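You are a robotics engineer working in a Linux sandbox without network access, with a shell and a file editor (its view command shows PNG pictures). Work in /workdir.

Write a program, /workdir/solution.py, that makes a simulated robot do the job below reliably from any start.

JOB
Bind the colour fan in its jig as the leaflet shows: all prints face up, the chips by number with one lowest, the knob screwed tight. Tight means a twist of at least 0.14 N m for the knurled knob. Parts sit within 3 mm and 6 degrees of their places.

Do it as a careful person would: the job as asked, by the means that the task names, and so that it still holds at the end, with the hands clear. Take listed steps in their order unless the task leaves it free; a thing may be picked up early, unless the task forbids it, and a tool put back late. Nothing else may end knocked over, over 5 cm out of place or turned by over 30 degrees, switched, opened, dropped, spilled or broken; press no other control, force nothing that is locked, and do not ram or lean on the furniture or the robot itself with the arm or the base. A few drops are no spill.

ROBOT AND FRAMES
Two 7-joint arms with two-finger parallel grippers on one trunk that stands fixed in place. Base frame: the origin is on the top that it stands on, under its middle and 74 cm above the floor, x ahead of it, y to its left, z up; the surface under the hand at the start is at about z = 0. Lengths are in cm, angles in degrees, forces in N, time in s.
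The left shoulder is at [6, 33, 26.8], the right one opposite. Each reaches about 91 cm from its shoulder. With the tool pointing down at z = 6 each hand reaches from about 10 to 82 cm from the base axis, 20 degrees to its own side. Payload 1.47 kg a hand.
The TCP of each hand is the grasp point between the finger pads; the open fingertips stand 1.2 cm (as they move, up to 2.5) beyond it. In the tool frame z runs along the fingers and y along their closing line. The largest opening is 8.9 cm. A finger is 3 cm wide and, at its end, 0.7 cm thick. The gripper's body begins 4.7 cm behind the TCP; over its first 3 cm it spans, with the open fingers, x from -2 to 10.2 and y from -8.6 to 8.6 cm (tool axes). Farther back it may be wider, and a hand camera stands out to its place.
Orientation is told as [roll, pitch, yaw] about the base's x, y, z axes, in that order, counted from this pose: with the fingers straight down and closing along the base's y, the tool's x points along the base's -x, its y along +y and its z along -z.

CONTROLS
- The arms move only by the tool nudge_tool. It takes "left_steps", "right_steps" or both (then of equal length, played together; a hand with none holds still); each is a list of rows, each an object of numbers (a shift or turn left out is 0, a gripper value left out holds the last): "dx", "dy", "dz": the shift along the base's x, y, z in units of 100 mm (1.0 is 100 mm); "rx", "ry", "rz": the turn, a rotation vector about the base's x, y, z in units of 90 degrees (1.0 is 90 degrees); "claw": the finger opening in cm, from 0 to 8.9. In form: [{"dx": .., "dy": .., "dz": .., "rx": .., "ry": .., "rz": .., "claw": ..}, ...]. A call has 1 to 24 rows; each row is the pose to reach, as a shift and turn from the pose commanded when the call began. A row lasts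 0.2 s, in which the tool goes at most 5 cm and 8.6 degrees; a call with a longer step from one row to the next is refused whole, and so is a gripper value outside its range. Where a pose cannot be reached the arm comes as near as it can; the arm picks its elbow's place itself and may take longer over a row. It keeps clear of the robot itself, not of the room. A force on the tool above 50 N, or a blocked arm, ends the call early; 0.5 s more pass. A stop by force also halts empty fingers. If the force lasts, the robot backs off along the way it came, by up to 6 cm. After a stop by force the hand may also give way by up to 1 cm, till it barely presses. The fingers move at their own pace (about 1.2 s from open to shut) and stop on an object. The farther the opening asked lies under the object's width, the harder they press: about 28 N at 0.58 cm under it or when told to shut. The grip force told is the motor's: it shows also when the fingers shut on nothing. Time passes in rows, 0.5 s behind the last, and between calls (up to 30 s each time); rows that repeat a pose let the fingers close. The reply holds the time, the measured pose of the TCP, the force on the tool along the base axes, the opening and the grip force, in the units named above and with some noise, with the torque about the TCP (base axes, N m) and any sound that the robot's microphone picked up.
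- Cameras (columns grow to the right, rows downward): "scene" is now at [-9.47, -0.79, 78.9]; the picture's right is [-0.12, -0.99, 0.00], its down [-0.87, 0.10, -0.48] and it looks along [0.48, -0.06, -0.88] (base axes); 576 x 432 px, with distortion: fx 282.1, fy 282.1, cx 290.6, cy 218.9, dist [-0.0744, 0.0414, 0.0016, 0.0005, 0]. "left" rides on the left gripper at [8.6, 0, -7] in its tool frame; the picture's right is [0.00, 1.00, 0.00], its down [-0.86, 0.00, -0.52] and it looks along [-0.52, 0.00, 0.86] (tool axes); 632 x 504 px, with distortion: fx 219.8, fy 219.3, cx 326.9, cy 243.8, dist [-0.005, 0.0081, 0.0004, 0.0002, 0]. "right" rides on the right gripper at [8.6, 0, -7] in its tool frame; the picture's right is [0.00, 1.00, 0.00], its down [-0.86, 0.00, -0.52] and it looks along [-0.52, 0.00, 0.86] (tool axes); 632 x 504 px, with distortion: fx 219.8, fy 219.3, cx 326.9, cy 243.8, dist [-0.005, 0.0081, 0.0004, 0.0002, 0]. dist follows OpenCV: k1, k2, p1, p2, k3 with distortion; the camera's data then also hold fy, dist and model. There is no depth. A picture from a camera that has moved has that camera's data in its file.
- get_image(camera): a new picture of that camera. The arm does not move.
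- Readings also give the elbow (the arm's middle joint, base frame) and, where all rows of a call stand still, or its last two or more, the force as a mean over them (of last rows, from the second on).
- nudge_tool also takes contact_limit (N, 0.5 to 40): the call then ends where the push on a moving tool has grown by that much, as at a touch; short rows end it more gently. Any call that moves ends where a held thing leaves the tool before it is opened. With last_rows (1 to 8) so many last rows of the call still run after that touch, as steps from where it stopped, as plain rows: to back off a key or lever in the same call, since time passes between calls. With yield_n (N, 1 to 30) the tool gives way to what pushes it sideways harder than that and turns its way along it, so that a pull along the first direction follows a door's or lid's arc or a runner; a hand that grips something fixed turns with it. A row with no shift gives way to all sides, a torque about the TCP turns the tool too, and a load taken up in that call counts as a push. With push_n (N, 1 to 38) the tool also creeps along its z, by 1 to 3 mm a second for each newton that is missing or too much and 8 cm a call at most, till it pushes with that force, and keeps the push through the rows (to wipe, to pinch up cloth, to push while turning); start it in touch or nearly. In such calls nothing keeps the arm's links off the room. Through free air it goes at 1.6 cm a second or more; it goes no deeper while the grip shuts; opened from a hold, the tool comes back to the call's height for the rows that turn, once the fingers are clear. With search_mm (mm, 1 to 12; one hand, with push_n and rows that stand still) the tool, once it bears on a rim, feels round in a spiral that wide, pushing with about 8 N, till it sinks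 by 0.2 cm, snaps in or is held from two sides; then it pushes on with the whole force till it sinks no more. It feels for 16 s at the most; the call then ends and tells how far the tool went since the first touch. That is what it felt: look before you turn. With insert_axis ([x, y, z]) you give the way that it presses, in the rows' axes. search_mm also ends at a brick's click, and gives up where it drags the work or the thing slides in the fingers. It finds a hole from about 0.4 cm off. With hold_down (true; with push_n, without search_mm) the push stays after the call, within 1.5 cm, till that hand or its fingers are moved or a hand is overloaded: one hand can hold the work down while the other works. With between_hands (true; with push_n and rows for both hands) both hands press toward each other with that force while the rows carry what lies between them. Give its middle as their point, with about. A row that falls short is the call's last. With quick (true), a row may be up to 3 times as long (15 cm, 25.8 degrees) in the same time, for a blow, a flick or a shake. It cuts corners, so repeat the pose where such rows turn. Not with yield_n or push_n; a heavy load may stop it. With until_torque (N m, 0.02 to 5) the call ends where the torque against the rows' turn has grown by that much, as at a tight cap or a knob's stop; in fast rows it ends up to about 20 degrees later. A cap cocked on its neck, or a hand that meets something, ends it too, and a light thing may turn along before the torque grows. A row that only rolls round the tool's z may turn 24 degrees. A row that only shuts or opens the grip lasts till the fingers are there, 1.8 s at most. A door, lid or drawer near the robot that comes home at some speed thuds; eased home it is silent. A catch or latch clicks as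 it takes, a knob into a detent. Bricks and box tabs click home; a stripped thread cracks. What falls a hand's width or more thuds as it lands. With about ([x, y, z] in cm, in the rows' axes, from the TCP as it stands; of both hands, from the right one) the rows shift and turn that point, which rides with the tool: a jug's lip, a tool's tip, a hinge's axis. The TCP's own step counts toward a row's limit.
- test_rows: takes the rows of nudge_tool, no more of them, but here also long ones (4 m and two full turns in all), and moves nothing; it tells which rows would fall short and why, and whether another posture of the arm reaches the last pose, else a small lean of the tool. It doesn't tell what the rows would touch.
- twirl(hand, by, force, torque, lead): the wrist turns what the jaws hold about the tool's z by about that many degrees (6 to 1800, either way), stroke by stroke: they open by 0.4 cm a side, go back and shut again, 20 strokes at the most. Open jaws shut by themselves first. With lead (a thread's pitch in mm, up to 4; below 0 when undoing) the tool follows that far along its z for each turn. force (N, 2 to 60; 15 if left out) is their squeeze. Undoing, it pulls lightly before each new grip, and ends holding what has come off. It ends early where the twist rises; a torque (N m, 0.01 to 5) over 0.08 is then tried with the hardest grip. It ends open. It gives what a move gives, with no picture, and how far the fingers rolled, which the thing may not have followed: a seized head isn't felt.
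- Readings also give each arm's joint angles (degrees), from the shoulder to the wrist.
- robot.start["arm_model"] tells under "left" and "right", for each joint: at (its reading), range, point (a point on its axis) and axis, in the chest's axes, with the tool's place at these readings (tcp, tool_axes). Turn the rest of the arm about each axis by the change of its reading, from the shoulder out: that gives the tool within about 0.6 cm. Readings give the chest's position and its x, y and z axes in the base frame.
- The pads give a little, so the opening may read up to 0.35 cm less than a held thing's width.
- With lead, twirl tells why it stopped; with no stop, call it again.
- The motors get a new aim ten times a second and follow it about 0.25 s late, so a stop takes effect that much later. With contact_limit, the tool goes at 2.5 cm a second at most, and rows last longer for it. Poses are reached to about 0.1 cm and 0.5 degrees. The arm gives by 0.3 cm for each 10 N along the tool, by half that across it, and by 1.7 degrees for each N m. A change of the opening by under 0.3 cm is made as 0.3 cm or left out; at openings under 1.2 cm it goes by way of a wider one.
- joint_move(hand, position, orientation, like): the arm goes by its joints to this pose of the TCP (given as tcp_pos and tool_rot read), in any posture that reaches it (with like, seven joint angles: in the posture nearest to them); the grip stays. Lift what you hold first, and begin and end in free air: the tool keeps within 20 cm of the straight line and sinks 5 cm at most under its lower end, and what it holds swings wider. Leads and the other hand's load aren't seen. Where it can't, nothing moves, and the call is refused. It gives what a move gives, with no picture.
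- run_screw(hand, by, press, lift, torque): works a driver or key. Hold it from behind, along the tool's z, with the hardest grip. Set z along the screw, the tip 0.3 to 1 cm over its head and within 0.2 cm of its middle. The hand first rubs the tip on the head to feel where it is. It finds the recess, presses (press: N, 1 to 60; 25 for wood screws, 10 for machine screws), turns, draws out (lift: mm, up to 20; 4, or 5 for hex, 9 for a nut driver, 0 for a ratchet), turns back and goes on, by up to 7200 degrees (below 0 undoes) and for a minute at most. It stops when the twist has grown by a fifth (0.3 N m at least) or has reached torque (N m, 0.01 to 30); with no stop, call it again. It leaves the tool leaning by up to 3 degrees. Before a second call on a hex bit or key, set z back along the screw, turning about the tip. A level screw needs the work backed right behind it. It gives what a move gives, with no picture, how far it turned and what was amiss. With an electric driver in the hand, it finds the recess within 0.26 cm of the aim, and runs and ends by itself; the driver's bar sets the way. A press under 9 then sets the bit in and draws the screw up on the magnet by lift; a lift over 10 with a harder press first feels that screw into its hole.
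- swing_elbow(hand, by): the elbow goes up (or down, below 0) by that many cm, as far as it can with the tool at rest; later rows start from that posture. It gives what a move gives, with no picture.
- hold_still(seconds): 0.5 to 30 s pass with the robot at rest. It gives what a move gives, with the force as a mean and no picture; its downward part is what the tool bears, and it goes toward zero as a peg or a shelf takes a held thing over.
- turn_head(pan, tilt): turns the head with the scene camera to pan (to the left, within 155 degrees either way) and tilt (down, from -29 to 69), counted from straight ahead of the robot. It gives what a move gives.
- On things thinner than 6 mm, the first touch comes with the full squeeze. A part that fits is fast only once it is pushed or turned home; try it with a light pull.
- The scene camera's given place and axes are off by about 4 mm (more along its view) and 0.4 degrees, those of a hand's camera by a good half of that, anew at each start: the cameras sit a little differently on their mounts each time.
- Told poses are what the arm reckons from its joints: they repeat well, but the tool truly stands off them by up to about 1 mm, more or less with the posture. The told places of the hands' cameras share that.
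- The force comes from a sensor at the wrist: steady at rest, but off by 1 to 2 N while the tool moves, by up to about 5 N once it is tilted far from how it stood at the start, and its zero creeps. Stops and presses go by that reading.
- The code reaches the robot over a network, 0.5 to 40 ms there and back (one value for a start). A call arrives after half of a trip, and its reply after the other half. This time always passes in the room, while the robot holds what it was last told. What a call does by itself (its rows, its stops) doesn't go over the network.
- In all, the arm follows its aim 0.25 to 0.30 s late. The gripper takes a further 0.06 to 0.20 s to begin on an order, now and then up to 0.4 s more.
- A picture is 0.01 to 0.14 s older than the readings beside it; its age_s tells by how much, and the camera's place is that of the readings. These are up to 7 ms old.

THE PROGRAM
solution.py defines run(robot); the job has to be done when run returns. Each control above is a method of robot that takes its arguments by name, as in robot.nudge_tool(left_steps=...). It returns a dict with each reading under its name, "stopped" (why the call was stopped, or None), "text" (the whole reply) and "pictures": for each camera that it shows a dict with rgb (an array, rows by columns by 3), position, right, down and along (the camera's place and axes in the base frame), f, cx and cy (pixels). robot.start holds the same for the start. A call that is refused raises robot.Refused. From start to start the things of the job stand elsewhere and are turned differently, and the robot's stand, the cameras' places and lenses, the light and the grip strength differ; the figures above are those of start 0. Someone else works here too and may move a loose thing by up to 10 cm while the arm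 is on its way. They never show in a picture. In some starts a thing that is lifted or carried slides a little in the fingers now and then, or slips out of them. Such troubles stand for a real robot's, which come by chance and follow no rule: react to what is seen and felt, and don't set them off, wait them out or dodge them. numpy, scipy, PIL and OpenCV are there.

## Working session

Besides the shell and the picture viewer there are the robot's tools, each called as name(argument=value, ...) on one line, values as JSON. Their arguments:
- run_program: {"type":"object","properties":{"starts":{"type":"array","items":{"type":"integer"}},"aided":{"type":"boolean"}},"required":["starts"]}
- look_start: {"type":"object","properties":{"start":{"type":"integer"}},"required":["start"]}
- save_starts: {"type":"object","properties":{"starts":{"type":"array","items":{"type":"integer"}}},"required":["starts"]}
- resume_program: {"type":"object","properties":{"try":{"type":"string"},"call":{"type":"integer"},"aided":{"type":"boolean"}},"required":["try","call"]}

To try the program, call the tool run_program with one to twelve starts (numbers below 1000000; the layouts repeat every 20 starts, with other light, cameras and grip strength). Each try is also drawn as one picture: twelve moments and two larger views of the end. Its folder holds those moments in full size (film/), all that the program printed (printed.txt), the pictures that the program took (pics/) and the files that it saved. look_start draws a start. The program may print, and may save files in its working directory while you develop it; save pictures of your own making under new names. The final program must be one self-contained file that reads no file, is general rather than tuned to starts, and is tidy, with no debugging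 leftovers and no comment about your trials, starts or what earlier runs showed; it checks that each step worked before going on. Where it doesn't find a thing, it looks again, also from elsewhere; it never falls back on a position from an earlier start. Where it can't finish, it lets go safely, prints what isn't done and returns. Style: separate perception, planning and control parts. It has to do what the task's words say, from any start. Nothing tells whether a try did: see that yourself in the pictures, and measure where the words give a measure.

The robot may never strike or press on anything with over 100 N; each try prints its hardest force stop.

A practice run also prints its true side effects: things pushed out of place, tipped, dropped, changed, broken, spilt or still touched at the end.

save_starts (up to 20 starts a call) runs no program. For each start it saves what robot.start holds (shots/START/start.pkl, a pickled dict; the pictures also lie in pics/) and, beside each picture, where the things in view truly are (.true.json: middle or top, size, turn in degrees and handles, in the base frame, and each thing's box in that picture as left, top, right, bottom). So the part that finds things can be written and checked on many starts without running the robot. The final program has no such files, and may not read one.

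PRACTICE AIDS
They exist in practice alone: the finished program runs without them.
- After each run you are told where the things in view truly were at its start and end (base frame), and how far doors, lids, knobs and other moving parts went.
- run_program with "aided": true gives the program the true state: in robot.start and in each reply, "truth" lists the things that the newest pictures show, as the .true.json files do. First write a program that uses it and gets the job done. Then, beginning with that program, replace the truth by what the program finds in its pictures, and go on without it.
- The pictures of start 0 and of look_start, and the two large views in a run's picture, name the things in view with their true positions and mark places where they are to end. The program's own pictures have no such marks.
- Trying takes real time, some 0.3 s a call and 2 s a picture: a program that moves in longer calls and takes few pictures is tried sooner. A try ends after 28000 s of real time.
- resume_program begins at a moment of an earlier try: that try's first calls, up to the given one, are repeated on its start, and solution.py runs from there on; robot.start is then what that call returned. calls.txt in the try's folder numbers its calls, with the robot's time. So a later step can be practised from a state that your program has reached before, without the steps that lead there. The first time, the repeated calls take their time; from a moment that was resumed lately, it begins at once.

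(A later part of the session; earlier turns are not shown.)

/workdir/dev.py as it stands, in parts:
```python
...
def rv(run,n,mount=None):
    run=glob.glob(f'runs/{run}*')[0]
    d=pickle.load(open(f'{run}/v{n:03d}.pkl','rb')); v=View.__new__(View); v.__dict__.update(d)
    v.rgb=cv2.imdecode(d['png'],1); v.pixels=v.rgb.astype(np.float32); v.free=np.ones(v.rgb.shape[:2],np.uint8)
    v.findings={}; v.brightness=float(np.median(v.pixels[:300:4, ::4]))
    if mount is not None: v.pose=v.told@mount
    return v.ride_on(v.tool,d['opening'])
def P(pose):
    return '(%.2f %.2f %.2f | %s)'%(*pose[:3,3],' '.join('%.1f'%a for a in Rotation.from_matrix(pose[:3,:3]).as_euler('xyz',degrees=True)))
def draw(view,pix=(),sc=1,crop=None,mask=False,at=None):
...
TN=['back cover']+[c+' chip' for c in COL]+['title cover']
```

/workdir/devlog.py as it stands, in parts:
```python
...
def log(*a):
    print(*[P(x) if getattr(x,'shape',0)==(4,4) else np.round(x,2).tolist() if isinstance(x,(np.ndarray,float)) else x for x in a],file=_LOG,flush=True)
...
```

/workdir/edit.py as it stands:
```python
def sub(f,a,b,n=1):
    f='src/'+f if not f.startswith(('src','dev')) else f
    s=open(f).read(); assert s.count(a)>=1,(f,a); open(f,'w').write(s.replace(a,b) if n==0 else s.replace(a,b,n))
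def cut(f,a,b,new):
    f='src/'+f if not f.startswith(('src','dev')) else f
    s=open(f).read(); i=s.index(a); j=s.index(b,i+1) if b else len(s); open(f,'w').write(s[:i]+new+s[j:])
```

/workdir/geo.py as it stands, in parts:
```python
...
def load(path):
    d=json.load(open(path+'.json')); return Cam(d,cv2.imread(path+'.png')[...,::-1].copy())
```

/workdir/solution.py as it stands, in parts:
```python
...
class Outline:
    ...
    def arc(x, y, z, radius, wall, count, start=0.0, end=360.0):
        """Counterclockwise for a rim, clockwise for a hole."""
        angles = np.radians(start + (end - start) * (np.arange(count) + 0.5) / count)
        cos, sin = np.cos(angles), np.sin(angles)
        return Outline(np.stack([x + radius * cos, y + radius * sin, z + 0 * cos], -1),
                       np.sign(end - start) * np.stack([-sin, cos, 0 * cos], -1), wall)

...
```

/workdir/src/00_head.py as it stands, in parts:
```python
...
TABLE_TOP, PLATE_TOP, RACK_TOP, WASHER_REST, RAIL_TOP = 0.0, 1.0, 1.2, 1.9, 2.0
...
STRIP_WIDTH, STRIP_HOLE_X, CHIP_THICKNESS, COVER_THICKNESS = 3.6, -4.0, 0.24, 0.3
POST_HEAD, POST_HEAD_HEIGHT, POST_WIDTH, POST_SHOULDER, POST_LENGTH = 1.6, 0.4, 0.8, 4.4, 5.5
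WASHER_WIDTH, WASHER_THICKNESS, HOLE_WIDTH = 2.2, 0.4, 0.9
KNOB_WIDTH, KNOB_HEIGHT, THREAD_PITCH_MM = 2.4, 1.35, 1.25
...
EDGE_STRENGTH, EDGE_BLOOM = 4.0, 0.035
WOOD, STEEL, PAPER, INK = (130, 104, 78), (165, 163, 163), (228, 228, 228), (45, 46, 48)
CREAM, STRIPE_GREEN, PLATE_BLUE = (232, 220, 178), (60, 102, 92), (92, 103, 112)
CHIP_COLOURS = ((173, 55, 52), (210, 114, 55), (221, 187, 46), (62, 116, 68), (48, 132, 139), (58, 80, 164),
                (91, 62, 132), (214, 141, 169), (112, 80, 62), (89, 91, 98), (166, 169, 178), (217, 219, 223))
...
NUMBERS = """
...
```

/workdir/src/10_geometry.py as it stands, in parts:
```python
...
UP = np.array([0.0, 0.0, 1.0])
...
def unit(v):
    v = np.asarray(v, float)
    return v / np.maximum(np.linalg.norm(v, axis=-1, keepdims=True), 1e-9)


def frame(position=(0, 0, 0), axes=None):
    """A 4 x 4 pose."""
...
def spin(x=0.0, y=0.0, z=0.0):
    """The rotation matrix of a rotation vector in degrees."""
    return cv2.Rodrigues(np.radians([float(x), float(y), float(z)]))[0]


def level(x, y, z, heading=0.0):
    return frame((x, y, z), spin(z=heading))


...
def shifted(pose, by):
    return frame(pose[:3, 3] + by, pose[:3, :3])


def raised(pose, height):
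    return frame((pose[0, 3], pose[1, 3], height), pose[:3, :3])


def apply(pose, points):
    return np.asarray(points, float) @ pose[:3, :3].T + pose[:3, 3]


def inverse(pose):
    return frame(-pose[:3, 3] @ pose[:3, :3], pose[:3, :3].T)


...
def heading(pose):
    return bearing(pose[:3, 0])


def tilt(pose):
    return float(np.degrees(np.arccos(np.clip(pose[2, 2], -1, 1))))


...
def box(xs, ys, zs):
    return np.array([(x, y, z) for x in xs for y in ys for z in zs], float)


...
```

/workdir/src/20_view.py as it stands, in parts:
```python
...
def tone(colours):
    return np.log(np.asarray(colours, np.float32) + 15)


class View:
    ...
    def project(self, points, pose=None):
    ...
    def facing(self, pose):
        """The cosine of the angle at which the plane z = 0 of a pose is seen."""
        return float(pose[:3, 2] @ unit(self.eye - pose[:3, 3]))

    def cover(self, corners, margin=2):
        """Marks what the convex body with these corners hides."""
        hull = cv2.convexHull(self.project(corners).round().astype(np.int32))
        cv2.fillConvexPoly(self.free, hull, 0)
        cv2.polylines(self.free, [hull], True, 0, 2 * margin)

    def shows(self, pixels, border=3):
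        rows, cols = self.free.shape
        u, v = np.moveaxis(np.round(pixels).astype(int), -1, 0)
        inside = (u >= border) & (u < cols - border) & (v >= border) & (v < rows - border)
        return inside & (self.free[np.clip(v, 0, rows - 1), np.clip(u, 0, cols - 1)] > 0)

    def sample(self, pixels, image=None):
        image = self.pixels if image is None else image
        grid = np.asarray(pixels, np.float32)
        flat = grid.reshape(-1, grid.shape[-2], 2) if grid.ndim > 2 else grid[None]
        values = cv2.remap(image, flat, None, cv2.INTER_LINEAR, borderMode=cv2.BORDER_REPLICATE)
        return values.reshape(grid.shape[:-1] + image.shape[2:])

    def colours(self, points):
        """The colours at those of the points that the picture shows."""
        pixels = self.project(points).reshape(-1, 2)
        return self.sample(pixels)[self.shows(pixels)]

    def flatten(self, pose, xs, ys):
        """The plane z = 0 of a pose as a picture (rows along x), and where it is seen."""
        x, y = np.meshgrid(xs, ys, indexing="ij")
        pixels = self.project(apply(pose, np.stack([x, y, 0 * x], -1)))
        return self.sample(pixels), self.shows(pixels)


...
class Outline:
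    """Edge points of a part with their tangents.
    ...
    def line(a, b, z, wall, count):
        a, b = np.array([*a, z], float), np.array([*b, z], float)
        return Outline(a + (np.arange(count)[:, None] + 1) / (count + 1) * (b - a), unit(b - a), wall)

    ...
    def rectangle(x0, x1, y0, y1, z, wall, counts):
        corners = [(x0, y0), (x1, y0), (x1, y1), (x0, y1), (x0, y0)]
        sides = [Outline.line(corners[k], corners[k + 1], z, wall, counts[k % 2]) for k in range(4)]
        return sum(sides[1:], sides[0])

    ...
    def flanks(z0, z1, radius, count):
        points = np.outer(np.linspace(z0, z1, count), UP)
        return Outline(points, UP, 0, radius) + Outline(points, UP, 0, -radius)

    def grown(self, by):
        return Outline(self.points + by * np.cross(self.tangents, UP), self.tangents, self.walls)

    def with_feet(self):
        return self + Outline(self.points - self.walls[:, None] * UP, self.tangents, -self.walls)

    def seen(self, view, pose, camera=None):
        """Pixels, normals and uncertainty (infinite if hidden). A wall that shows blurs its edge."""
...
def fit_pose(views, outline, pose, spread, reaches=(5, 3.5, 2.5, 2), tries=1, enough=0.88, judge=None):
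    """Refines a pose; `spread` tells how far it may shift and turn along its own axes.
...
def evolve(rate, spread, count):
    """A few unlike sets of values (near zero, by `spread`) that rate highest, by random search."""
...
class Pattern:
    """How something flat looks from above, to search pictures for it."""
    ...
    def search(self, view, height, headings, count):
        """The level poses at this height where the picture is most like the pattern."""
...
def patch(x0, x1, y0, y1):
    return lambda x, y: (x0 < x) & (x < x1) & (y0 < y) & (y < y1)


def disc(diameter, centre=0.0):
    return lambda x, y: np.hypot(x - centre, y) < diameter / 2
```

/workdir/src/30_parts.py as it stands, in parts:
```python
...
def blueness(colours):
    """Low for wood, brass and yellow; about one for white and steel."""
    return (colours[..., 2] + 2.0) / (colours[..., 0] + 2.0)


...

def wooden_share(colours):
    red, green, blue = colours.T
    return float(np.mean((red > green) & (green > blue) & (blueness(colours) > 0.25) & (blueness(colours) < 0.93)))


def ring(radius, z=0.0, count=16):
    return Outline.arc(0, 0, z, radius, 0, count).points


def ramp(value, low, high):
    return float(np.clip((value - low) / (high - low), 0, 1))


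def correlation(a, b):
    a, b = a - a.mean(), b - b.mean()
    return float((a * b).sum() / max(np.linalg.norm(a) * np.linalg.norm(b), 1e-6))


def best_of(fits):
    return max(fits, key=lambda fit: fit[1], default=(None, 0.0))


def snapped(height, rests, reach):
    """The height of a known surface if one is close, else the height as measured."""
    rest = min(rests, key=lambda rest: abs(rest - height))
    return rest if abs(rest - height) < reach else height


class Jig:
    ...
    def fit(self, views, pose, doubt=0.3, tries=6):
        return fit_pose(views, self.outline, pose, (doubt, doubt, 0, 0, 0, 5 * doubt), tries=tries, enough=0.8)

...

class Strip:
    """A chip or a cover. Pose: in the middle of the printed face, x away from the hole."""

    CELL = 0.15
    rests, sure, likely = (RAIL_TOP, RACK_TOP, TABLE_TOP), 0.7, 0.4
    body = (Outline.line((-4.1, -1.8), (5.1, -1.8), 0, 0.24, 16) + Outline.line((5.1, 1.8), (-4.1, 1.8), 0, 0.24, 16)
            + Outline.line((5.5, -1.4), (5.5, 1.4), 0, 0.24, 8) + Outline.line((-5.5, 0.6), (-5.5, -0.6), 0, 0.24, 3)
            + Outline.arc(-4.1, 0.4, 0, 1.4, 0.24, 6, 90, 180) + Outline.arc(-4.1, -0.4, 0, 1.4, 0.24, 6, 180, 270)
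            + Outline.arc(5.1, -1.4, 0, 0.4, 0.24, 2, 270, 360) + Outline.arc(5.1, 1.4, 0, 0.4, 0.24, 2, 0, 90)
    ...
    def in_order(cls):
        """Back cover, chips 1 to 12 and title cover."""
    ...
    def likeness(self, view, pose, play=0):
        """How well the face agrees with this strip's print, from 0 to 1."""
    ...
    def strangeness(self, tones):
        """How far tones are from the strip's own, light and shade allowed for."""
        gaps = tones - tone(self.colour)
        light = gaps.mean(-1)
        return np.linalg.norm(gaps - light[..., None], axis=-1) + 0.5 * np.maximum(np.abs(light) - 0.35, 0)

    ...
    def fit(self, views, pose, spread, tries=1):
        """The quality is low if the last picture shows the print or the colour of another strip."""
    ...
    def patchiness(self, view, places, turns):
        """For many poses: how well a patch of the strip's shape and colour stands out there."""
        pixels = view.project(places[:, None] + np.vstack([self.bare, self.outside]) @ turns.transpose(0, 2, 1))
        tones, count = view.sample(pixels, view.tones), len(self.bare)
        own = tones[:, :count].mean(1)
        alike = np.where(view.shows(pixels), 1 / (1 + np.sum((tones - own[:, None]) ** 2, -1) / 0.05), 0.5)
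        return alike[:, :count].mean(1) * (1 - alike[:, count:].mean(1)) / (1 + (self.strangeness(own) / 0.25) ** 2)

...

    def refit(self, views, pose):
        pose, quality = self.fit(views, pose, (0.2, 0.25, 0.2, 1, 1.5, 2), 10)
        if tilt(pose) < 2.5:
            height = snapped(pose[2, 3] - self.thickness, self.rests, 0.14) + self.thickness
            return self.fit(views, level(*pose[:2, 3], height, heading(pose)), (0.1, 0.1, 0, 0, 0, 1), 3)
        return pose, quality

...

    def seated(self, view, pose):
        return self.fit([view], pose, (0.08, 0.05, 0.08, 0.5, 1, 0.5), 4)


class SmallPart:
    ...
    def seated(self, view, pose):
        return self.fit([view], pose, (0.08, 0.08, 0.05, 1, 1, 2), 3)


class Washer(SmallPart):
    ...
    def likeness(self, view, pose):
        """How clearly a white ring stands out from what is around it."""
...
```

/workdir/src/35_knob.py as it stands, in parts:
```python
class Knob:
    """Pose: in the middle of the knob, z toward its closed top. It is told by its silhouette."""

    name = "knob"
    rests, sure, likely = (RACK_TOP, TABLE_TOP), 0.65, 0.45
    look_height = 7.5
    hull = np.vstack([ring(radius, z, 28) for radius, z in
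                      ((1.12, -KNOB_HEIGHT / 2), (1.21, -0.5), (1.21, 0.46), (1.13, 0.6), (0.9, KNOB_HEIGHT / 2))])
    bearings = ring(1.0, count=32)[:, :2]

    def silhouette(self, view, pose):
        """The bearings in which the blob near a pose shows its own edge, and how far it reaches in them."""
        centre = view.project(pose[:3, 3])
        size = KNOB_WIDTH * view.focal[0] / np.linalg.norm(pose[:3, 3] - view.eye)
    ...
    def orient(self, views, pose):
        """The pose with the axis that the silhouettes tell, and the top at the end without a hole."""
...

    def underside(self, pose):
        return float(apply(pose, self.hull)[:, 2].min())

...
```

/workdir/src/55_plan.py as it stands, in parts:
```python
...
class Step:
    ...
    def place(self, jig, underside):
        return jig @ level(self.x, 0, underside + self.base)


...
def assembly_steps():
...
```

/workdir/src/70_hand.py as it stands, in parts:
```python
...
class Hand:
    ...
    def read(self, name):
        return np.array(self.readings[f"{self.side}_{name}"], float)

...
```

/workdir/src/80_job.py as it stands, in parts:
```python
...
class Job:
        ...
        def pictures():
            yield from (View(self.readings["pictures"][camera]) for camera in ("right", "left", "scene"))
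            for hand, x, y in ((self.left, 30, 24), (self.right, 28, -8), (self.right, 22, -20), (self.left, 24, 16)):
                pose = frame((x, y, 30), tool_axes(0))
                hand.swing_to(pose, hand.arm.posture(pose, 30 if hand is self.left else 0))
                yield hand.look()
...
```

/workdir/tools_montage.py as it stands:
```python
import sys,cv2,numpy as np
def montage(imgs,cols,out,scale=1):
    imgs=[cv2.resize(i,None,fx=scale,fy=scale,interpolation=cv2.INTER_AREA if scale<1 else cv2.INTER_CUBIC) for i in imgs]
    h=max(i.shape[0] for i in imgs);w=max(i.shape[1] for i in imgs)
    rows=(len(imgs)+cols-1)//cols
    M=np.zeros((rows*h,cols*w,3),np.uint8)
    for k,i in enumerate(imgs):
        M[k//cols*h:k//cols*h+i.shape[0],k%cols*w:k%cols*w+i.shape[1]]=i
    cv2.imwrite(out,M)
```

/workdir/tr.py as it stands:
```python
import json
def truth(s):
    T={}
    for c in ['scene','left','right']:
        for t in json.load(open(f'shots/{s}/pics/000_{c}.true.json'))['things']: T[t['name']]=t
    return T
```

View /workdir/v/a.png

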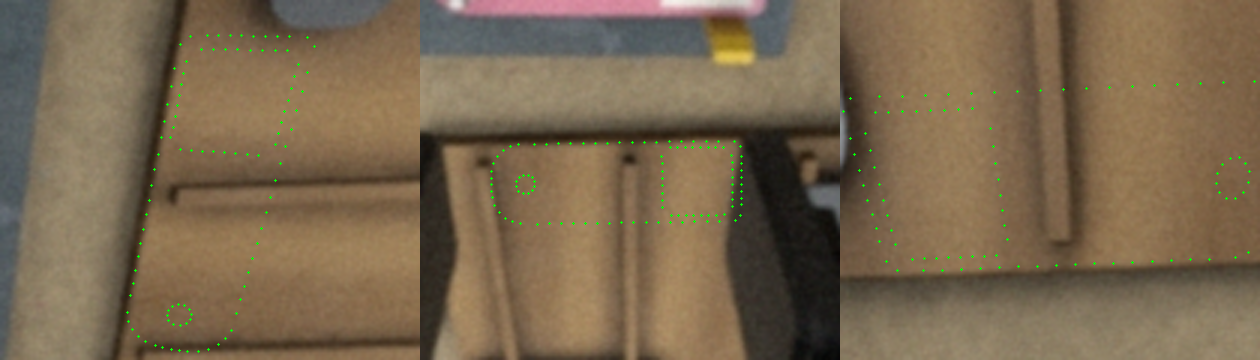

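```bash
cd /workdir && cat > t36.py <<'E'
from dev import *
S=Strip.in_order(); c=S[9]
V=[rv('019_start11',n) for n in (65,63,64)]
g=level(30.1,7.2,2.75,6)@frame(axes=spin(x=-65))
p,q=c.fit(V[1:],g,(0.4,0.25,0.25,8,3,3),6); print(P(p),q,[v.facing(p) for v in V], c.likeness(V[2],p))
bad=level(31.58,-7.48,2,2.3)@frame(axes=spin(x=-26))
for x in (p,bad):
  print([c.patchiness(v,x[None,:3,3],x[None,:3,:3]) for v in V])
  for v in V:
    t=v.sample(v.project(apply(x,c.bare)),v.tones); print(v.brightness,t.mean(0)-tone(c.colour),c.strangeness(t.mean(0)),t.std(0))
ims=[draw(v,[c.outline.seen(v,p)[0],v.project(apply(p,c.bare)),v.project(apply(p,c.outside))],3,(70,60)) for v in V]
montage(ims,3,'v/a.png')
E
python3 t36.py; python3 - <<'E'
from dev import *
rows=pickle.load(open('t35.pkl','rb')); S=Strip.in_order()
for k in range(14):
    g=np.array([tone(r[3]*WOOD[1]/r[7])-tone(S[k].colour) for r in rows if r[2]==k]); l=g.mean(1); c=np.linalg.norm(g-l[:,None],axis=1)
    print(TN[k],'light',np.percentile(l,[2,20,50,80,98]),'chroma',np.percentile(c,[50,80,98]),np.median(g-l[:,None],0))
E
```

```text
(30.07 7.28 2.78 | -63.3 -0.4 5.7) 0.8203883495145631 [-0.039988831154385694, 0.24768418040071907, 0.6507799433430665] 0.9644106917908645
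[array([0.25], dtype=float32), array([0.43], dtype=float32), array([0.43], dtype=float32)]
113.0 [-0.26 -0.18 -0.06] 0.146795 [0.07 0.07 0.09]
95.0 [-0.4  -0.28 -0.22] 0.13265848 [0.12 0.09 0.08]
106.0 [-0.58 -0.57 -0.7 ] 0.2365146 [0.06 0.05 0.04]
[array([0.34], dtype=float32), array([0.37], dtype=float32), array([0.35], dtype=float32)]
113.0 [0.   0.09 0.03] 0.06699334 [0.13 0.13 0.12]
95.0 [0.17 0.26 0.18] 0.068207234 [0.11 0.11 0.09]
106.0 [0.13 0.22 0.17] 0.06616544 [0.1  0.1  0.08]
back cover light [-0.08 -0.02 -0.01  0.01  0.03] chroma [0.02 0.06 0.07] [-0.   -0.01  0.  ]
red chip light [-0.33 -0.22 -0.01  0.24  0.39] chroma [0.1  0.18 0.27] [ 0.04 -0.03 -0.01]
orange chip light [-0.08 -0.02  0.05  0.12  0.61] chroma [0.07 0.11 0.59] [-0.  0. -0.]
yellow chip light [-0.31 -0.23 -0.18 -0.12  0.26] chroma [0.04 0.12 0.65] [-0.01 -0.02  0.02]
green chip light [-0.22 -0.1   0.02  0.08  0.32] chroma [0.06 0.08 0.16] [-0.02  0.    0.  ]
teal chip light [-0.12 -0.06 -0.01  0.08  0.19] chroma [0.06 0.12 0.17] [-0.   -0.   -0.01]
blue chip light [-0.29 -0.17 -0.1   0.11  0.47] chroma [0.08 0.16 0.42] [ 0.03 -0.   -0.03]
purple chip light [-0.13 -0.07 -0.02  0.01  0.06] chroma [0.04 0.07 0.13] [-0.   -0.01  0.01]
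pink chip light [-0.34 -0.13  0.06  0.2   0.32] chroma [0.04 0.08 0.12] [ 0. -0.  0.]
brown chip light [-0.15 -0.    0.04  0.13  0.81] chroma [0.05 0.12 0.33] [-0.01  0.    0.01]
grey chip light [-0.37 -0.27 -0.19 -0.11  0.36] chroma [0.03 0.06 0.11] [-0.    0.01 -0.  ]
silver chip light [-0.17 -0.04  0.02  0.1   0.16] chroma [0.02 0.05 0.08] [-0.  0.  0.]
white chip light [-0.19 -0.09 -0.02  0.05  0.2 ] chroma [0.02 0.05 0.06] [ 0.  0. -0.]
title cover light [-0.34 -0.26 -0.17  0.    0.2 ] chroma [0.03 0.06 0.12] [ 0. -0.  0.]
```

View /workdir/v/a.png

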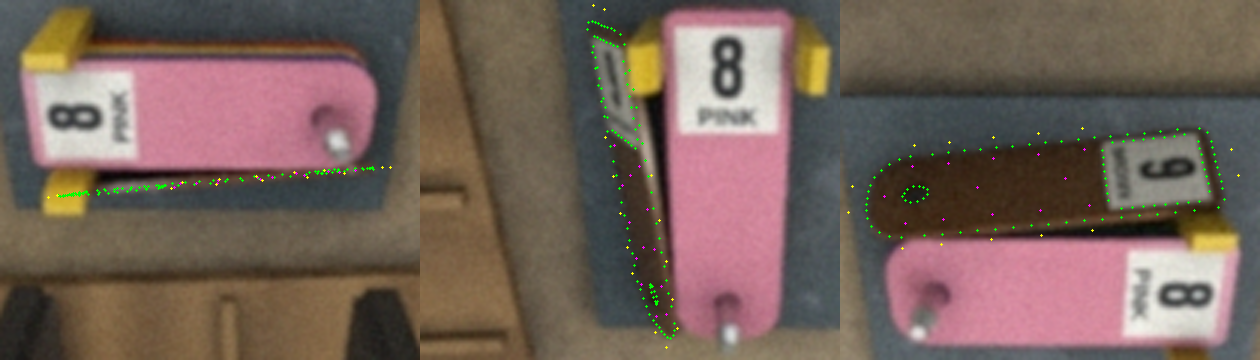

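```bash
cd /workdir && python3 - <<'E'
from dev import *
import collections,re
C=collections.Counter(t['name'] for g in glob.glob('shots/*/pics/*.true.json') for t in json.load(open(g))['things']); print(C)
steps=assembly_steps()
for f in sorted(glob.glob('runs/019_start*/log.txt')):
    run=f.split('/')[1]; L=open(f).read().split('\n'); last=None; checks=[]
    for l in L:
        m=re.search(r'look (\w+) v(\d+)',l)
        if m: last=(m[1],int(m[2]))
        if l.startswith('check'): checks.append(last)
    ck=pickle.load(open(f'runs/{run}/ck00.pkl','rb'))
    def q(k,side,n):
        st=steps[k]; v=rv(run,n); return round(st.part.seated(v,st.place(ck['hands'][side][1],st.seat))[1],2)
    s=f'{run} post pos {q(0,*checks[0])} neg {[q(0,"right",n) for n in (3,4,5,6)]}'
    if len(checks)>16: s+=f' washer pos {q(15,*checks[15])} neg {q(15,*checks[14])} knob pos {q(16,*checks[16])} neg {q(16,*checks[15])}'
    s+=f' strips neg {[q(k,*checks[k-1]) for k in range(1,min(15,len(checks)))]}'
    print(s)
E
```

```text
Counter({'binding post': 120, 'back cover': 120, 'red chip': 120, 'orange chip': 120, 'yellow chip': 120, 'green chip': 120, 'teal chip': 120, 'blue chip': 120, 'purple chip': 120, 'pink chip': 120, 'brown chip': 120, 'grey chip': 120, 'silver chip': 120, 'white chip': 120, 'title cover': 120, 'nylon washer': 120})
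019_start10 post pos 0.58 neg [0.56, 0.38, 0.58, 0.44] washer pos 0.69 neg 0.33 knob pos 0.86 neg 0.0 strips neg [0.0, 0.0, 0.0, 0.0, 0.0, 0.0, 0.0, 0.0, 0.0, 0.0, 0.0, 0.0, 0.0, 0.0]
019_start11 post pos 0.6 neg [0.46, 0.5, 0.54, 0.44] strips neg [0.0, 0.0, 0.0, 0.0, 0.0, 0.0, 0.0, 0.0, 0.0]
019_start26 post pos 0.68 neg [0.48, 0.56, 0.6, 0.39] washer pos 0.72 neg 0.33 knob pos 0.91 neg 0.0 strips neg [0.0, 0.0, 0.0, 0.0, 0.0, 0.0, 0.0, 0.0, 0.0, 0.0, 0.0, 0.0, 0.0, 0.0]
019_start4 post pos 0.66 neg [0.48, 0.42, 0.5, 0.52] washer pos 0.69 neg 0.5 knob pos 0.85 neg 0.0 strips neg [0.0, 0.0, 0.0, 0.0, 0.0, 0.0, 0.0, 0.0, 0.0, 0.0, 0.0, 0.0, 0.0, 0.0]
019_start5 post pos 0.72 neg [0.51, 0.56, 0.6, 0.53] washer pos 0.72 neg 0.44 knob pos 0.89 neg 0.0 strips neg [0.0, 0.0, 0.0, 0.0, 0.0, 0.0, 0.0, 0.0, 0.0, 0.0, 0.0, 0.0, 0.0, 0.0]
019_start8 post pos 0.76 neg [0.46, 0.5, 0.52, 0.4] washer pos 0.72 neg 0.47 knob pos 0.89 neg 0.0 strips neg [0.0, 0.0, 0.0, 0.0, 0.0, 0.0, 0.0, 0.0, 0.0, 0.0, 0.0, 0.0, 0.0, 0.0]
```

```bash
cd /workdir && python3 - <<'E'
from dev import *
import collections,re
steps=assembly_steps(); ims=[]
shank=Outline.flanks(0.9, 4.2, POST_WIDTH / 2, 9) + Outline.flanks(4.65, 5.2, 0.28, 3)+ Outline.arc(0, 0, POST_LENGTH, 0.2, 0, 4)
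for f in sorted(glob.glob('runs/01[89]_start*/log.txt')):
    run=f.split('/')[1]; L=open(f).read().split('\n'); last=None; checks=[]
    for l in L:
        m=re.search(r'look (\w+) v(\d+)',l)
        if m: last=(m[1],int(m[2]))
        if l.startswith('check'): checks.append(last)
    ck=pickle.load(open(f'runs/{run}/ck00.pkl','rb'))
    def q(k,side,n,show=False):
        st=steps[k]; v=rv(run,n); p,q=st.part.seated(v,st.place(ck['hands'][side][1],st.seat))
        if show: ims.append(draw(v,[],4,(24,32),at=v.project(apply(p,(0,0,2.5 if k==0 else 0)))))
        if k==0: return round(fit_pose([v],shank,p,(0.02,0.02,0.02,0.2,0.2,0),(2,))[1],2)
        face,around=(v.colours(apply(p,ring(r))) for r in (0.85,1.4))
        return np.round([np.percentile(face.min(-1),25)/np.percentile(around.min(-1),65),np.median(blueness(face))/np.median(blueness(around))],2)
    s=f'{run} post pos {q(0,*checks[0],1)} neg {[q(0,"right",n) for n in (3,4,5,6)]}'
    if len(checks)>15: s+=f' washer pos {q(15,*checks[15],1)} neg {q(15,*checks[14])}'
    print(s)
montage(ims[:14],7,'v/a.png',0.9)
E
```

```text
018_start13 post pos 0.43 neg [0.07, 0.04, 0.04, 0.0] washer pos [1.42 1.35] neg [0.84 0.99]
018_start26 post pos 0.5 neg [0.07, 0.11, 0.11, 0.18] washer pos [1.5  1.34] neg [0.88 0.99]
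018_start37 post pos 0.57 neg [0.14, 0.11, 0.04, 0.07] washer pos [1.3  1.35] neg [0.86 0.99]
018_start9 post pos 0.32 neg [0.04, 0.0, 0.11, 0.0] washer pos [1.53 1.38] neg [0.89 1.  ]
019_start10 post pos 0.21 neg [0.07, 0.07, 0.11, 0.11] washer pos [1.57 1.37] neg [0.87 1.01]
019_start11 post pos 0.39 neg [0.04, 0.11, 0.07, 0.04]
019_start26 post pos 0.43 neg [0.04, 0.14, 0.14, 0.14] washer pos [1.55 1.33] neg [0.87 0.99]
019_start4 post pos 0.36 neg [0.14, 0.18, 0.11, 0.07] washer pos [1.52 1.37] neg [0.85 1.  ]
019_start5 post pos 0.64 neg [0.11, 0.07, 0.04, 0.07] washer pos [1.37 1.33] neg [0.84 1.  ]
019_start8 post pos 0.68 neg [0.04, 0.14, 0.11, 0.07] washer pos [1.41 1.35] neg [0.85 1.  ]
```

View /workdir/v/a.png

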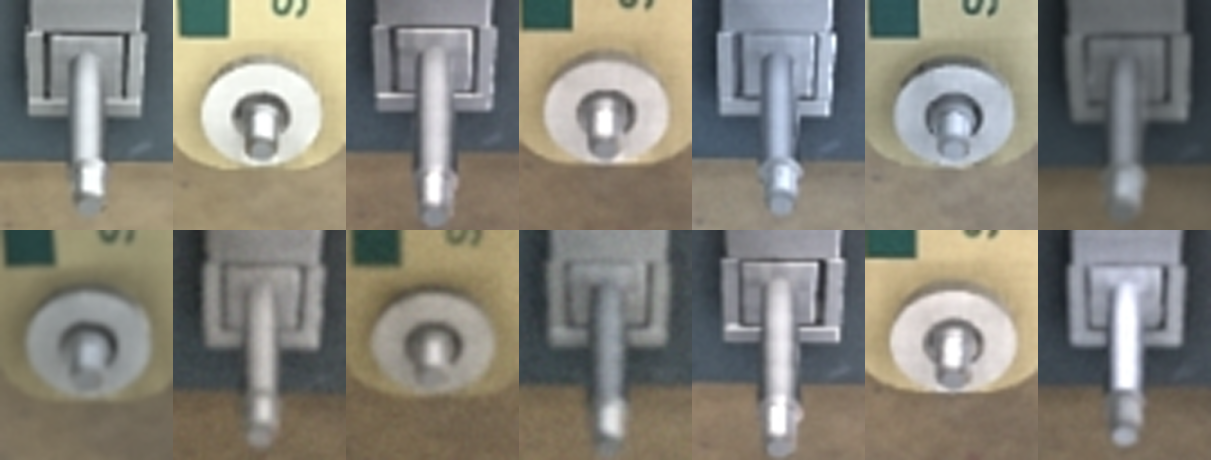

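```bash
cd /workdir && python3 - <<'E'
from edit import *
cut('30_parts.py','class Strip:',None,'''class Part:
    """A part that is found by its outline and told by its colour.

    A kind of part gives `bare`, points that show its own colour, and `beside`, groups of points just
    off its sides. A dropped one lies near `attitude` (roll, pitch, yaw), by `scatter` (shifts, turns).
    `base` is the height of its pose over its underside.
    """

    sure, likely = 0.65, 0.45
    attitude, level_within = (0, 0, 0), 8.0

    def strangeness(self, tones):
        """How far tones are from the part's own, light and shade allowed for."""
        gaps = tones - tone(self.colour)
        light = gaps.mean(-1)
        return np.linalg.norm(gaps - light[..., None], axis=-1) + 0.4 * np.maximum(np.abs(light + 0.15) - 0.45, 0)

    def contrast(self, view, places, turns):
        """For many poses: how well a patch of the part's shape and colour stands out there."""
        pixels = view.project(places[:, None] + np.vstack([self.bare, *self.beside]) @ turns.transpose(0, 2, 1))
        tones, count = view.sample(pixels, view.tones), len(self.bare)
        own = tones[:, :count].mean(1)
        alike = np.where(view.shows(pixels), 1 / (1 + np.sum((tones - own[:, None]) ** 2, -1) / 0.05), 0.6)
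        sides = 1.05 - alike[:, count:].reshape(len(own), len(self.beside), -1).mean(-1)
        return alike[:, :count].mean(1) * sides.prod(1) ** 0.6 / (1 + (self.strangeness(own) / 0.25) ** 2)

    def sightings(self, views, pose):
        """Rough poses around an expected one at which the part stands out in all pictures."""
        def poses(values):
            angles = values[:, 3:] + self.attitude + (0, 0, heading(pose))
            return np.r_[pose[:2, 3], 2.4] + values[:, :3], Rotation.from_euler("xyz", angles, degrees=True).as_matrix()
        best = evolve(lambda values: sum(self.contrast(view, *poses(values)) for view in views), self.scatter, 6)
        return list(map(frame, *poses(np.array(best))))

    def survey(self, views, pose, rests):
        """The pose by pictures from several sides, however the part lies near where it was expected.

        `rests` gives the heights of the surfaces at a point.
        """
        fits = [self.settle(views, pose)]
        if fits[0][1] < 0.72:
            found = [guess for rest in self.rests for guess, quality in self.find(views[-1], rest)
                     if quality > self.likely]
            fits += [self.settle(views, guess) for guess in found + self.sightings(views, pose)]
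        pose, quality = best_of(fits)
        if tilt(pose) < self.level_within:
            height = snapped(pose[2, 3] - self.base, rests(pose[:3, 3]), self.snap_within) + self.base
            pose = self.refit(views, level(*pose[:2, 3], height, heading(pose)))[0]
        return pose, quality


class Strip(Part):
    """A chip or a cover. Pose: in the middle of the printed face, x away from the hole."""

    CELL = 0.15
    rests, sure, likely = (RAIL_TOP, RACK_TOP, TABLE_TOP), 0.6, 0.4
    look_height, level_within, snap_within = 13.0, 1.5, 0.14
    scatter = 3.5, 3.5, 2.0, 40, 14, 45
    body = (Outline.line((-4.1, -1.8), (5.1, -1.8), 0, 0.24, 16) + Outline.line((5.1, 1.8), (-4.1, 1.8), 0, 0.24, 16)
            + Outline.line((5.5, -1.4), (5.5, 1.4), 0, 0.24, 8) + Outline.line((-5.5, 0.6), (-5.5, -0.6), 0, 0.24, 3)
            + Outline.arc(-4.1, 0.4, 0, 1.4, 0.24, 6, 90, 180) + Outline.arc(-4.1, -0.4, 0, 1.4, 0.24, 6, 180, 270)
            + Outline.arc(5.1, -1.4, 0, 0.4, 0.24, 2, 270, 360) + Outline.arc(5.1, 1.4, 0, 0.4, 0.24, 2, 0, 90)
            + Outline.arc(STRIP_HOLE_X, 0, 0, HOLE_WIDTH / 2, 0.24, 12, 360, 0))
    inside = np.vstack([box((-4.2, -3, -1.5, 0, 1.5), (-1.3, 1.3), (0,)), box((-5, -2, 0.8), (0,), (0,))])
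    beside = [*(box((-3.8, -2, -0.2, 1.6), (y,), (0,)) for y in (-2.35, 2.35)), box((-6.1, 6.1), (-0.6, 0.6), (0,))]

    def __init__(self, name, thickness, colour, layers=(), outline=body, ink=None, ink_corner=None):
        """`ink` is the print in cells, from `ink_corner` toward -x (rows) and -y (columns)."""
        def face(x, y):
            return patch(-4.1, 5.5, -1.8, 1.8)(x, y) | (np.hypot(x + 4.1, np.maximum(abs(y) - 0.4, 0)) < 1.4)
        self.name, self.base, self.ink, self.ink_corner = name, thickness, ink, ink_corner
        self.colour = np.array(colour, float)
        self.outline = outline.grown(EDGE_BLOOM)
        self.hull = box((-5.5, 5.5), (-1.8, 1.8), (-thickness, 0))
        self.bare = np.array([point for point in self.inside if not any(shape(*point[:2]) for shape, _ in layers)])
        self.pattern = Pattern(12.4, 5.0, 0.3, WOOD,
                               [(face, colour), (disc(HOLE_WIDTH, STRIP_HOLE_X), (60, 48, 36)), *layers])
        self.back = self if ink is None else Strip(name, thickness, colour)
        self.rivals = []

    @classmethod
    def in_order(cls):
        """Back cover, chips 1 to 12 and title cover."""
        rows = [row.split() for row in NUMBERS.split("\\n") if row]
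        label, stripe = (2.1, 5.1, -1.5, 1.5), (-2.65, 4.95, 0.55, 1.45)
        chips = []
        for k, colour in enumerate(CHIP_COLOURS):
            cells = [[".+#".index(cell) / 2 for cell in row[k % 6]] for row in rows[k // 6 * 12:k // 6 * 12 + 12]]
            half = 0.45 if k < 9 else 0.75
            layers = [(patch(*label), PAPER), (patch(3.15, 4.9, -half, half), (105, 105, 105))]
            outline = cls.body if min(colour) > 200 else cls.body + Outline.rectangle(*label, 0, 0, (8, 8))
            chips.append(cls(f"chip {k + 1}", CHIP_THICKNESS, colour, layers, outline,
                             np.pad(cells, ((1, 0), (2, 2))), (5.025, 1.125)))
        for chip in chips:
            chip.rivals = chips
        title = cls("title cover", COVER_THICKNESS, CREAM, [(patch(*stripe), STRIPE_GREEN)],
                    cls.body + Outline.rectangle(*stripe, 0, 0, (10, 3)),
                    np.pad(np.ones((50, 6)), ((3, 2), (1, 4))), (5.3, 1.53))
        return [cls("back cover", COVER_THICKNESS, INK), *chips, title]

    def overturned(self, pose):
        """The pose of the other face."""
        return pose @ frame((0, 0, -self.base), spin(x=180))

    def likeness(self, view, pose, play=0):
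        """How well the face agrees with this strip's print, from 0 to 1."""
        if self.ink is None:
            return self.plainness(view, pose)
        xs, ys = (first - self.CELL * np.arange(-play, count + play)
                  for first, count in zip(self.ink_corner, self.ink.shape))
        face, seen = view.flatten(pose, xs, ys)
        if seen.mean() < 0.7:
            return 0.0
        corner, along, across = view.project(apply(pose, [(4, 0, 0), (4 + self.CELL, 0, 0), (4, self.CELL, 0)]))
        blur = [0.8 / max(np.linalg.norm(step - corner), 0.2) for step in (across, along)]
        ink = cv2.GaussianBlur(self.ink, (0, 0), sigmaX=blur[0], sigmaY=blur[1], borderType=cv2.BORDER_REPLICATE)
        windows = [np.s_[i:i + ink.shape[0], j:j + ink.shape[1]] for i, j in np.ndindex(2 * play + 1, 2 * play + 1)]
        lightness = face[..., 0] if self.rivals else 2 * face[..., 0] - 1.7 * face[..., 1]
        return max(0.0, *(correlation(ink[seen[w]], -lightness[w][seen[w]]) for w in windows))

    def plainness(self, view, pose):
        """Near one for a face of the strip's colour without print."""
        face, seen = view.flatten(pose, np.arange(-3.0, 5.1, 0.15), np.arange(-1.3, 1.31, 0.15))
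        if seen.mean() < 0.6:
            return 0.0
        tones = tone(face * WOOD[1] / view.brightness)
        printed = (tones - cv2.GaussianBlur(tones, (0, 0), 4))[seen].std()
        return ramp(printed, 0.13, 0.07) * ramp(np.percentile(self.strangeness(tones[seen]), 20), 0.4, 0.18)

    def colour_gap(self, view, pose):
        """How far a chip's colour, taken against its white label, is from this chip's; gleam allowed for."""
        body = view.colours(apply(pose, self.bare))
        label = view.colours(apply(pose, box((3.4, 4.0, 4.6), (-1.2, 1.2), (0,))))
        if len(body) < 4 or len(label) < 2:
            return 0.0
        dullest = np.median(body[np.argsort(body.min(-1))[:4]], 0) / (np.median(label, 0) + 1)
        own = self.colour / PAPER
        return min(np.linalg.norm(own + gleam * (1 - own) - dullest) + 0.2 * gleam for gleam in (0, 0.15, 0.3, 0.45))

    def fit(self, views, pose, spread, tries=1):
        """The quality is low if the last picture shows the print or the colour of another strip."""
        def judge(fitted):
            return ramp(self.likeness(views[-1], fitted), 0.2, 0.85)
        pose, quality = fit_pose(views, self.outline, pose, spread, tries=tries, judge=judge)
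        if self.ink is None:
            turned = fit_pose(views, self.outline, pose @ level(0, 0, 0, 180), spread, tries=tries, judge=judge)
            pose, quality = max((pose, quality), turned, key=lambda fitted: fitted[1])
        if self.rivals:
            scores = {chip: chip.likeness(views[-1], pose, 1) - 0.5 * chip.colour_gap(views[-1], pose)
                      for chip in self.rivals}
            quality *= ramp(scores[self] - max(scores.values()), -0.06, -0.01)
        return pose, quality

    def find(self, view, rest):
        return [self.fit([view], guess, (0.2, 0.15, 0.15, 0, 0, 2), 3)
                for guess in self.pattern.search(view, rest + self.base, range(0, 360, 5), 4)]

    def settle(self, views, pose):
        """Fits either face. A plain one counts for less, as less tells it from other things."""
        if sum(view.facing(pose) for view in views) < 0:
            pose = self.overturned(pose)
        views = sorted((view for view in views if view.facing(pose) > 0.2), key=lambda view: view.facing(pose))
        if not views:
            return pose, 0.0
        spread = 0.3, 0.2, 0.25, 6, 3, 3
        fits = [self.fit(views, pose, spread, 6)]
        if self.back is not self and fits[0][1] < self.sure:
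            other, quality = self.back.fit(views, pose, spread, 6)
            fits += [(self.overturned(other), quality ** 1.5), self.fit(views, other, spread, 3)]
        return best_of(fits)

    def refit(self, views, pose):
        if pose[2, 2] < 0:
            other, quality = self.back.refit(views, self.overturned(pose))
            return self.overturned(other), quality
        return self.fit(views, pose, (0.2, 0.25, 0, 0, 0, 2), 10)

    def in_hand(self, view, pose):
        fitted = self.fit([view], pose, (0.1, 0.04, 0.05, 0.5, 1, 0.4), 3)
        if fitted[1] < 0.8:
            return best_of([fitted, self.fit([view], pose, (0.6, 0.05, 0.3, 1, 6, 0.5), 24)])
        return fitted

    def seated(self, views, pose):
        return self.fit(views, pose, (0.08, 0.05, 0.08, 0.5, 1, 0.5), 4)


class SmallPart(Part):
    """A part whose outline alone might be taken for something else."""

    snap_within = 0.3

    def judged(self, views, pose, spread, tries):
        pose, quality = self.fit(views, pose, spread, tries)
        return pose, quality * max(self.likeness(view, pose) for view in views)

    def settle(self, views, pose):
        return self.judged(views, pose, (0.15, 0.15, 0.25, 4, 4, 6), 6)

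    def refit(self, views, pose):
        spread = np.where(np.abs(pose[2, :3]) < 0.7, 0.15, 0)
        return self.judged(views, pose, (*spread, *np.where(spread, 0, 4)), 4)

    def seated(self, views, pose):
        return self.judged(views, pose, (0.08, 0.08, 0.05, 1, 1, 2), 3)


class Washer(SmallPart):
    """Pose: in the middle of the upper face."""

    name, colour, base = "washer", PAPER, WASHER_THICKNESS
    rests = WASHER_REST, RACK_TOP, TABLE_TOP
    look_height = 8.0
    scatter = 3.5, 3.5, 2.0, 20, 20, 1
    outline = (Outline.arc(0, 0, 0, WASHER_WIDTH / 2, WASHER_THICKNESS, 24)
               + Outline.arc(0, 0, 0, HOLE_WIDTH / 2, WASHER_THICKNESS, 12, 360, 0))
    hull = np.vstack([ring(WASHER_WIDTH / 2, z) for z in (-WASHER_THICKNESS, 0)])
    bare, beside = ring(0.78, count=8), [*np.split(ring(1.5, -0.2, 12), 3), ring(0.1, count=4)]
    pattern = Pattern(3.4, 3.4, 0.15, WOOD, [(disc(WASHER_WIDTH), PAPER), (disc(HOLE_WIDTH), WOOD)])

    def likeness(self, view, pose):
        """How clearly a white ring stands out from what is around it."""
        face, around = (view.colours(apply(pose, ring(radius))) for radius in (0.82, 1.5))
        if min(len(face), len(around)) < 8:
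            return 0.0
        brighter = np.percentile(face.min(-1), 20) / np.percentile(around.min(-1), 65)
        return ramp(brighter, 1.0, 1.3) * ramp(np.median(face.min(-1) / face.max(-1)), 0.5, 0.7)

    def fit(self, views, pose, spread, tries=1):
        return fit_pose(views, self.outline, pose, np.r_[spread[:5], 0], (4, 3, 2, 2), tries)

    def find(self, view, rest):
        fits = [self.judged([view], guess, (0.2, 0.2, 0, 0, 0, 0), 1)
                for guess in self.pattern.search(view, rest + WASHER_THICKNESS, [0], 6)]
        return [(pose, quality * wood_around(view, pose, 1.5)) for pose, quality in fits]

    def in_hand(self, view, pose):
        return self.fit([view], pose, (0.15, 0.03, 0.05, 0.5, 1, 2), 4)


class Post(SmallPart):
    """Pose: under the middle of the head, z along the shank."""

    name, colour, base = "post", STEEL, 0.0
    rests = RACK_TOP, TABLE_TOP
    look_height = 11.0
    attitude, scatter = (93, 0, 0), (4.0, 4.0, 1.0, 10, 1, 120)
    outline = (Outline.rectangle(-0.8, 0.8, -0.8, 0.8, POST_HEAD_HEIGHT, POST_HEAD_HEIGHT, (7, 7)).with_feet()
               + Outline.flanks(1.2, 4.2, POST_WIDTH / 2, 5) + Outline.flanks(4.65, 5.2, 0.28, 3)
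               + Outline.arc(0, 0, POST_LENGTH, 0.2, 0, 6))
    hull = np.vstack([box((-0.8, 0.8), (-0.8, 0.8), (0, POST_HEAD_HEIGHT)), ring(0.25, POST_LENGTH, 4)])
    bare = np.vstack([box((0,), (0,), np.linspace(1.2, 5.1, 7)), box((-0.55, 0.55), (0,), (0.2,))])
    beside = [*(box((x,), (0,), (2, 3, 4, 5)) for x in (-0.8, 0.8)),
              np.array([(0, 0, 6.3), (0, 0, -1.2), (-1.4, 0, 0.2), (1.4, 0, 0.2)])]
    pattern = Pattern(3.2, 3.2, 0.15, WOOD, [(patch(-0.8, 0.8, -0.8, 0.8), STEEL)], coolness)

    def contrast(self, view, places, turns):
        """The shank's sides are where the camera sees them."""
        axes = turns[..., 2]
        across = unit(np.cross(axes, places - view.eye))
        return super().contrast(view, places, np.stack([across, np.cross(axes, across), axes], -1))

    def likeness(self, view, pose):
        return ramp(self.contrast(view, pose[None, :3, 3], pose[None, :3, :3])[0], 0.04, 0.12)

    def steel_on_wood(self, view, pose):
        """How clearly steel shows at the head and at the tip, with wood around the head."""
        head = view.colours(apply(pose, box((-0.6, 0.6), (-0.6, 0.6), (POST_HEAD_HEIGHT,))))
        tip = view.colours(apply(pose, np.outer(np.linspace(4.6, 5.4, 5), UP)))
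        around = view.colours(apply(pose, ring(1.7)))
        if len(head) < 2 or len(tip) < 3 or len(around) < 6:
            return 0.0
        ground = np.percentile(blueness(around), 60)
        return (ramp(np.median(blueness(head)) / ground, 1.0, 1.2) * ramp(np.median(blueness(tip)) / ground, 1.0, 1.2)
                * wood_around(view, pose, 1.7))

    def fit(self, views, pose, spread, tries=1):
        return fit_pose(views, self.outline, pose, spread, (4, 3, 2, 2), tries, enough=0.8)

    def find(self, view, rest):
        fits = [self.fit([view], raised(guess, rest), (0.15, 0.15, 0, 0, 0, 8), 3)
                for guess in self.pattern.search(view, rest + POST_HEAD_HEIGHT, range(0, 90, 15), 12)]
        return [(pose, quality * self.steel_on_wood(view, pose)) for pose, quality in fits]

    def in_hand(self, view, pose):
        """The two edges of the head's wall lie close together, so the search keeps near each guess."""
        return fit_pose([view], self.outline, pose, (0.12, 0.03, 0.03, 0.5, 1.5, 2), (2, 2, 1.5), 8, enough=0.85)


''')
cut('30_parts.py','def wooden_share','def ring(','''def wood_around(view, pose, radius):
    """Near one where a circle round a pose lies mostly on wood."""
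    colours = view.colours(apply(pose, ring(radius)))
    red, green, blue = colours.T
    wooden = (red > green) & (green > blue) & (blueness(colours) > 0.25) & (blueness(colours) < 0.93)
    return ramp(wooden.sum() / max(len(wooden), 8), 0.4, 0.7)


''')
sub('35_knob.py','''    name = "knob"
    rests, sure, likely = (RACK_TOP, TABLE_TOP), 0.65, 0.45
''','''    name, base = "knob", KNOB_HEIGHT / 2
    rests, sure, likely = (RACK_TOP, TABLE_TOP), 0.65, 0.45
''')
cut('35_knob.py','    def underside','    def refit','''    def survey(self, views, pose, rests):
        """The pose by pictures from several sides, set on the surface beneath it."""
        fits = [self.orient(views, pose)]
        if fits[0][1] < self.sure:
            fits += [self.orient(views, guess) for guess, _ in self.find(views[-1], RACK_TOP)]
        pose, quality = best_of(fits)
        if tilt(pose) < 10:
            pose = frame(pose[:3, 3])
        underside = lowest(pose, self.hull)
        return shifted(pose, UP * (snapped(underside, rests(pose[:3, 3]), 0.35) - underside)), quality

''')
sub('35_knob.py','''    def seated(self, view, pose):
        return self.fit([view], pose,''','''    def seated(self, views, pose):
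        return self.fit(views, pose,''')
sub('10_geometry.py','def inverse(pose):','''def lowest(pose, points):
    return float(apply(pose, points)[:, 2].min())


def inverse(pose):''')
E
cat > t36.py <<'E'
from dev import *
S=Strip.in_order(); c=S[9]
R=lambda p:(0,1.2,1.9,2.0)
V=[rv('019_start11',n) for n in (63,64,65)]
t=time.time(); p,q=c.survey(V,level(30.6,4,2,0),R); print(P(p),q,time.time()-t)
for g in c.sightings(V,level(30.6,4,2,0)): print(P(g),[c.contrast(v,g[None,:3,3],g[None,:3,:3]) for v in V])
E
python3 t36.py
```

```text
(30.08 7.25 2.66 | -63.2 -0.3 5.6) 0.8155339805825242 5.510185956954956
(30.02 7.40 2.41 | 114.1 5.4 8.7) [array([0.44], dtype=float32), array([0.71], dtype=float32), array([0.26], dtype=float32)]
(29.77 7.00 2.09 | -56.2 -1.2 1.8) [array([0.27], dtype=float32), array([0.66], dtype=float32), array([0.2], dtype=float32)]
(29.87 6.33 -0.80 | 18.3 14.2 2.6) [array([0.13], dtype=float32), array([0.69], dtype=float32), array([0.32], dtype=float32)]
(30.24 7.64 4.94 | 35.7 1.0 5.8) [array([0.18], dtype=float32), array([0.65], dtype=float32), array([0.3], dtype=float32)]
(29.67 6.25 -0.44 | 23.2 5.7 2.8) [array([0.11], dtype=float32), array([0.7], dtype=float32), array([0.32], dtype=float32)]
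(29.27 7.03 2.10 | -64.3 -20.4 5.8) [array([0.24], dtype=float32), array([0.71], dtype=float32), array([0.14], dtype=float32)]
```

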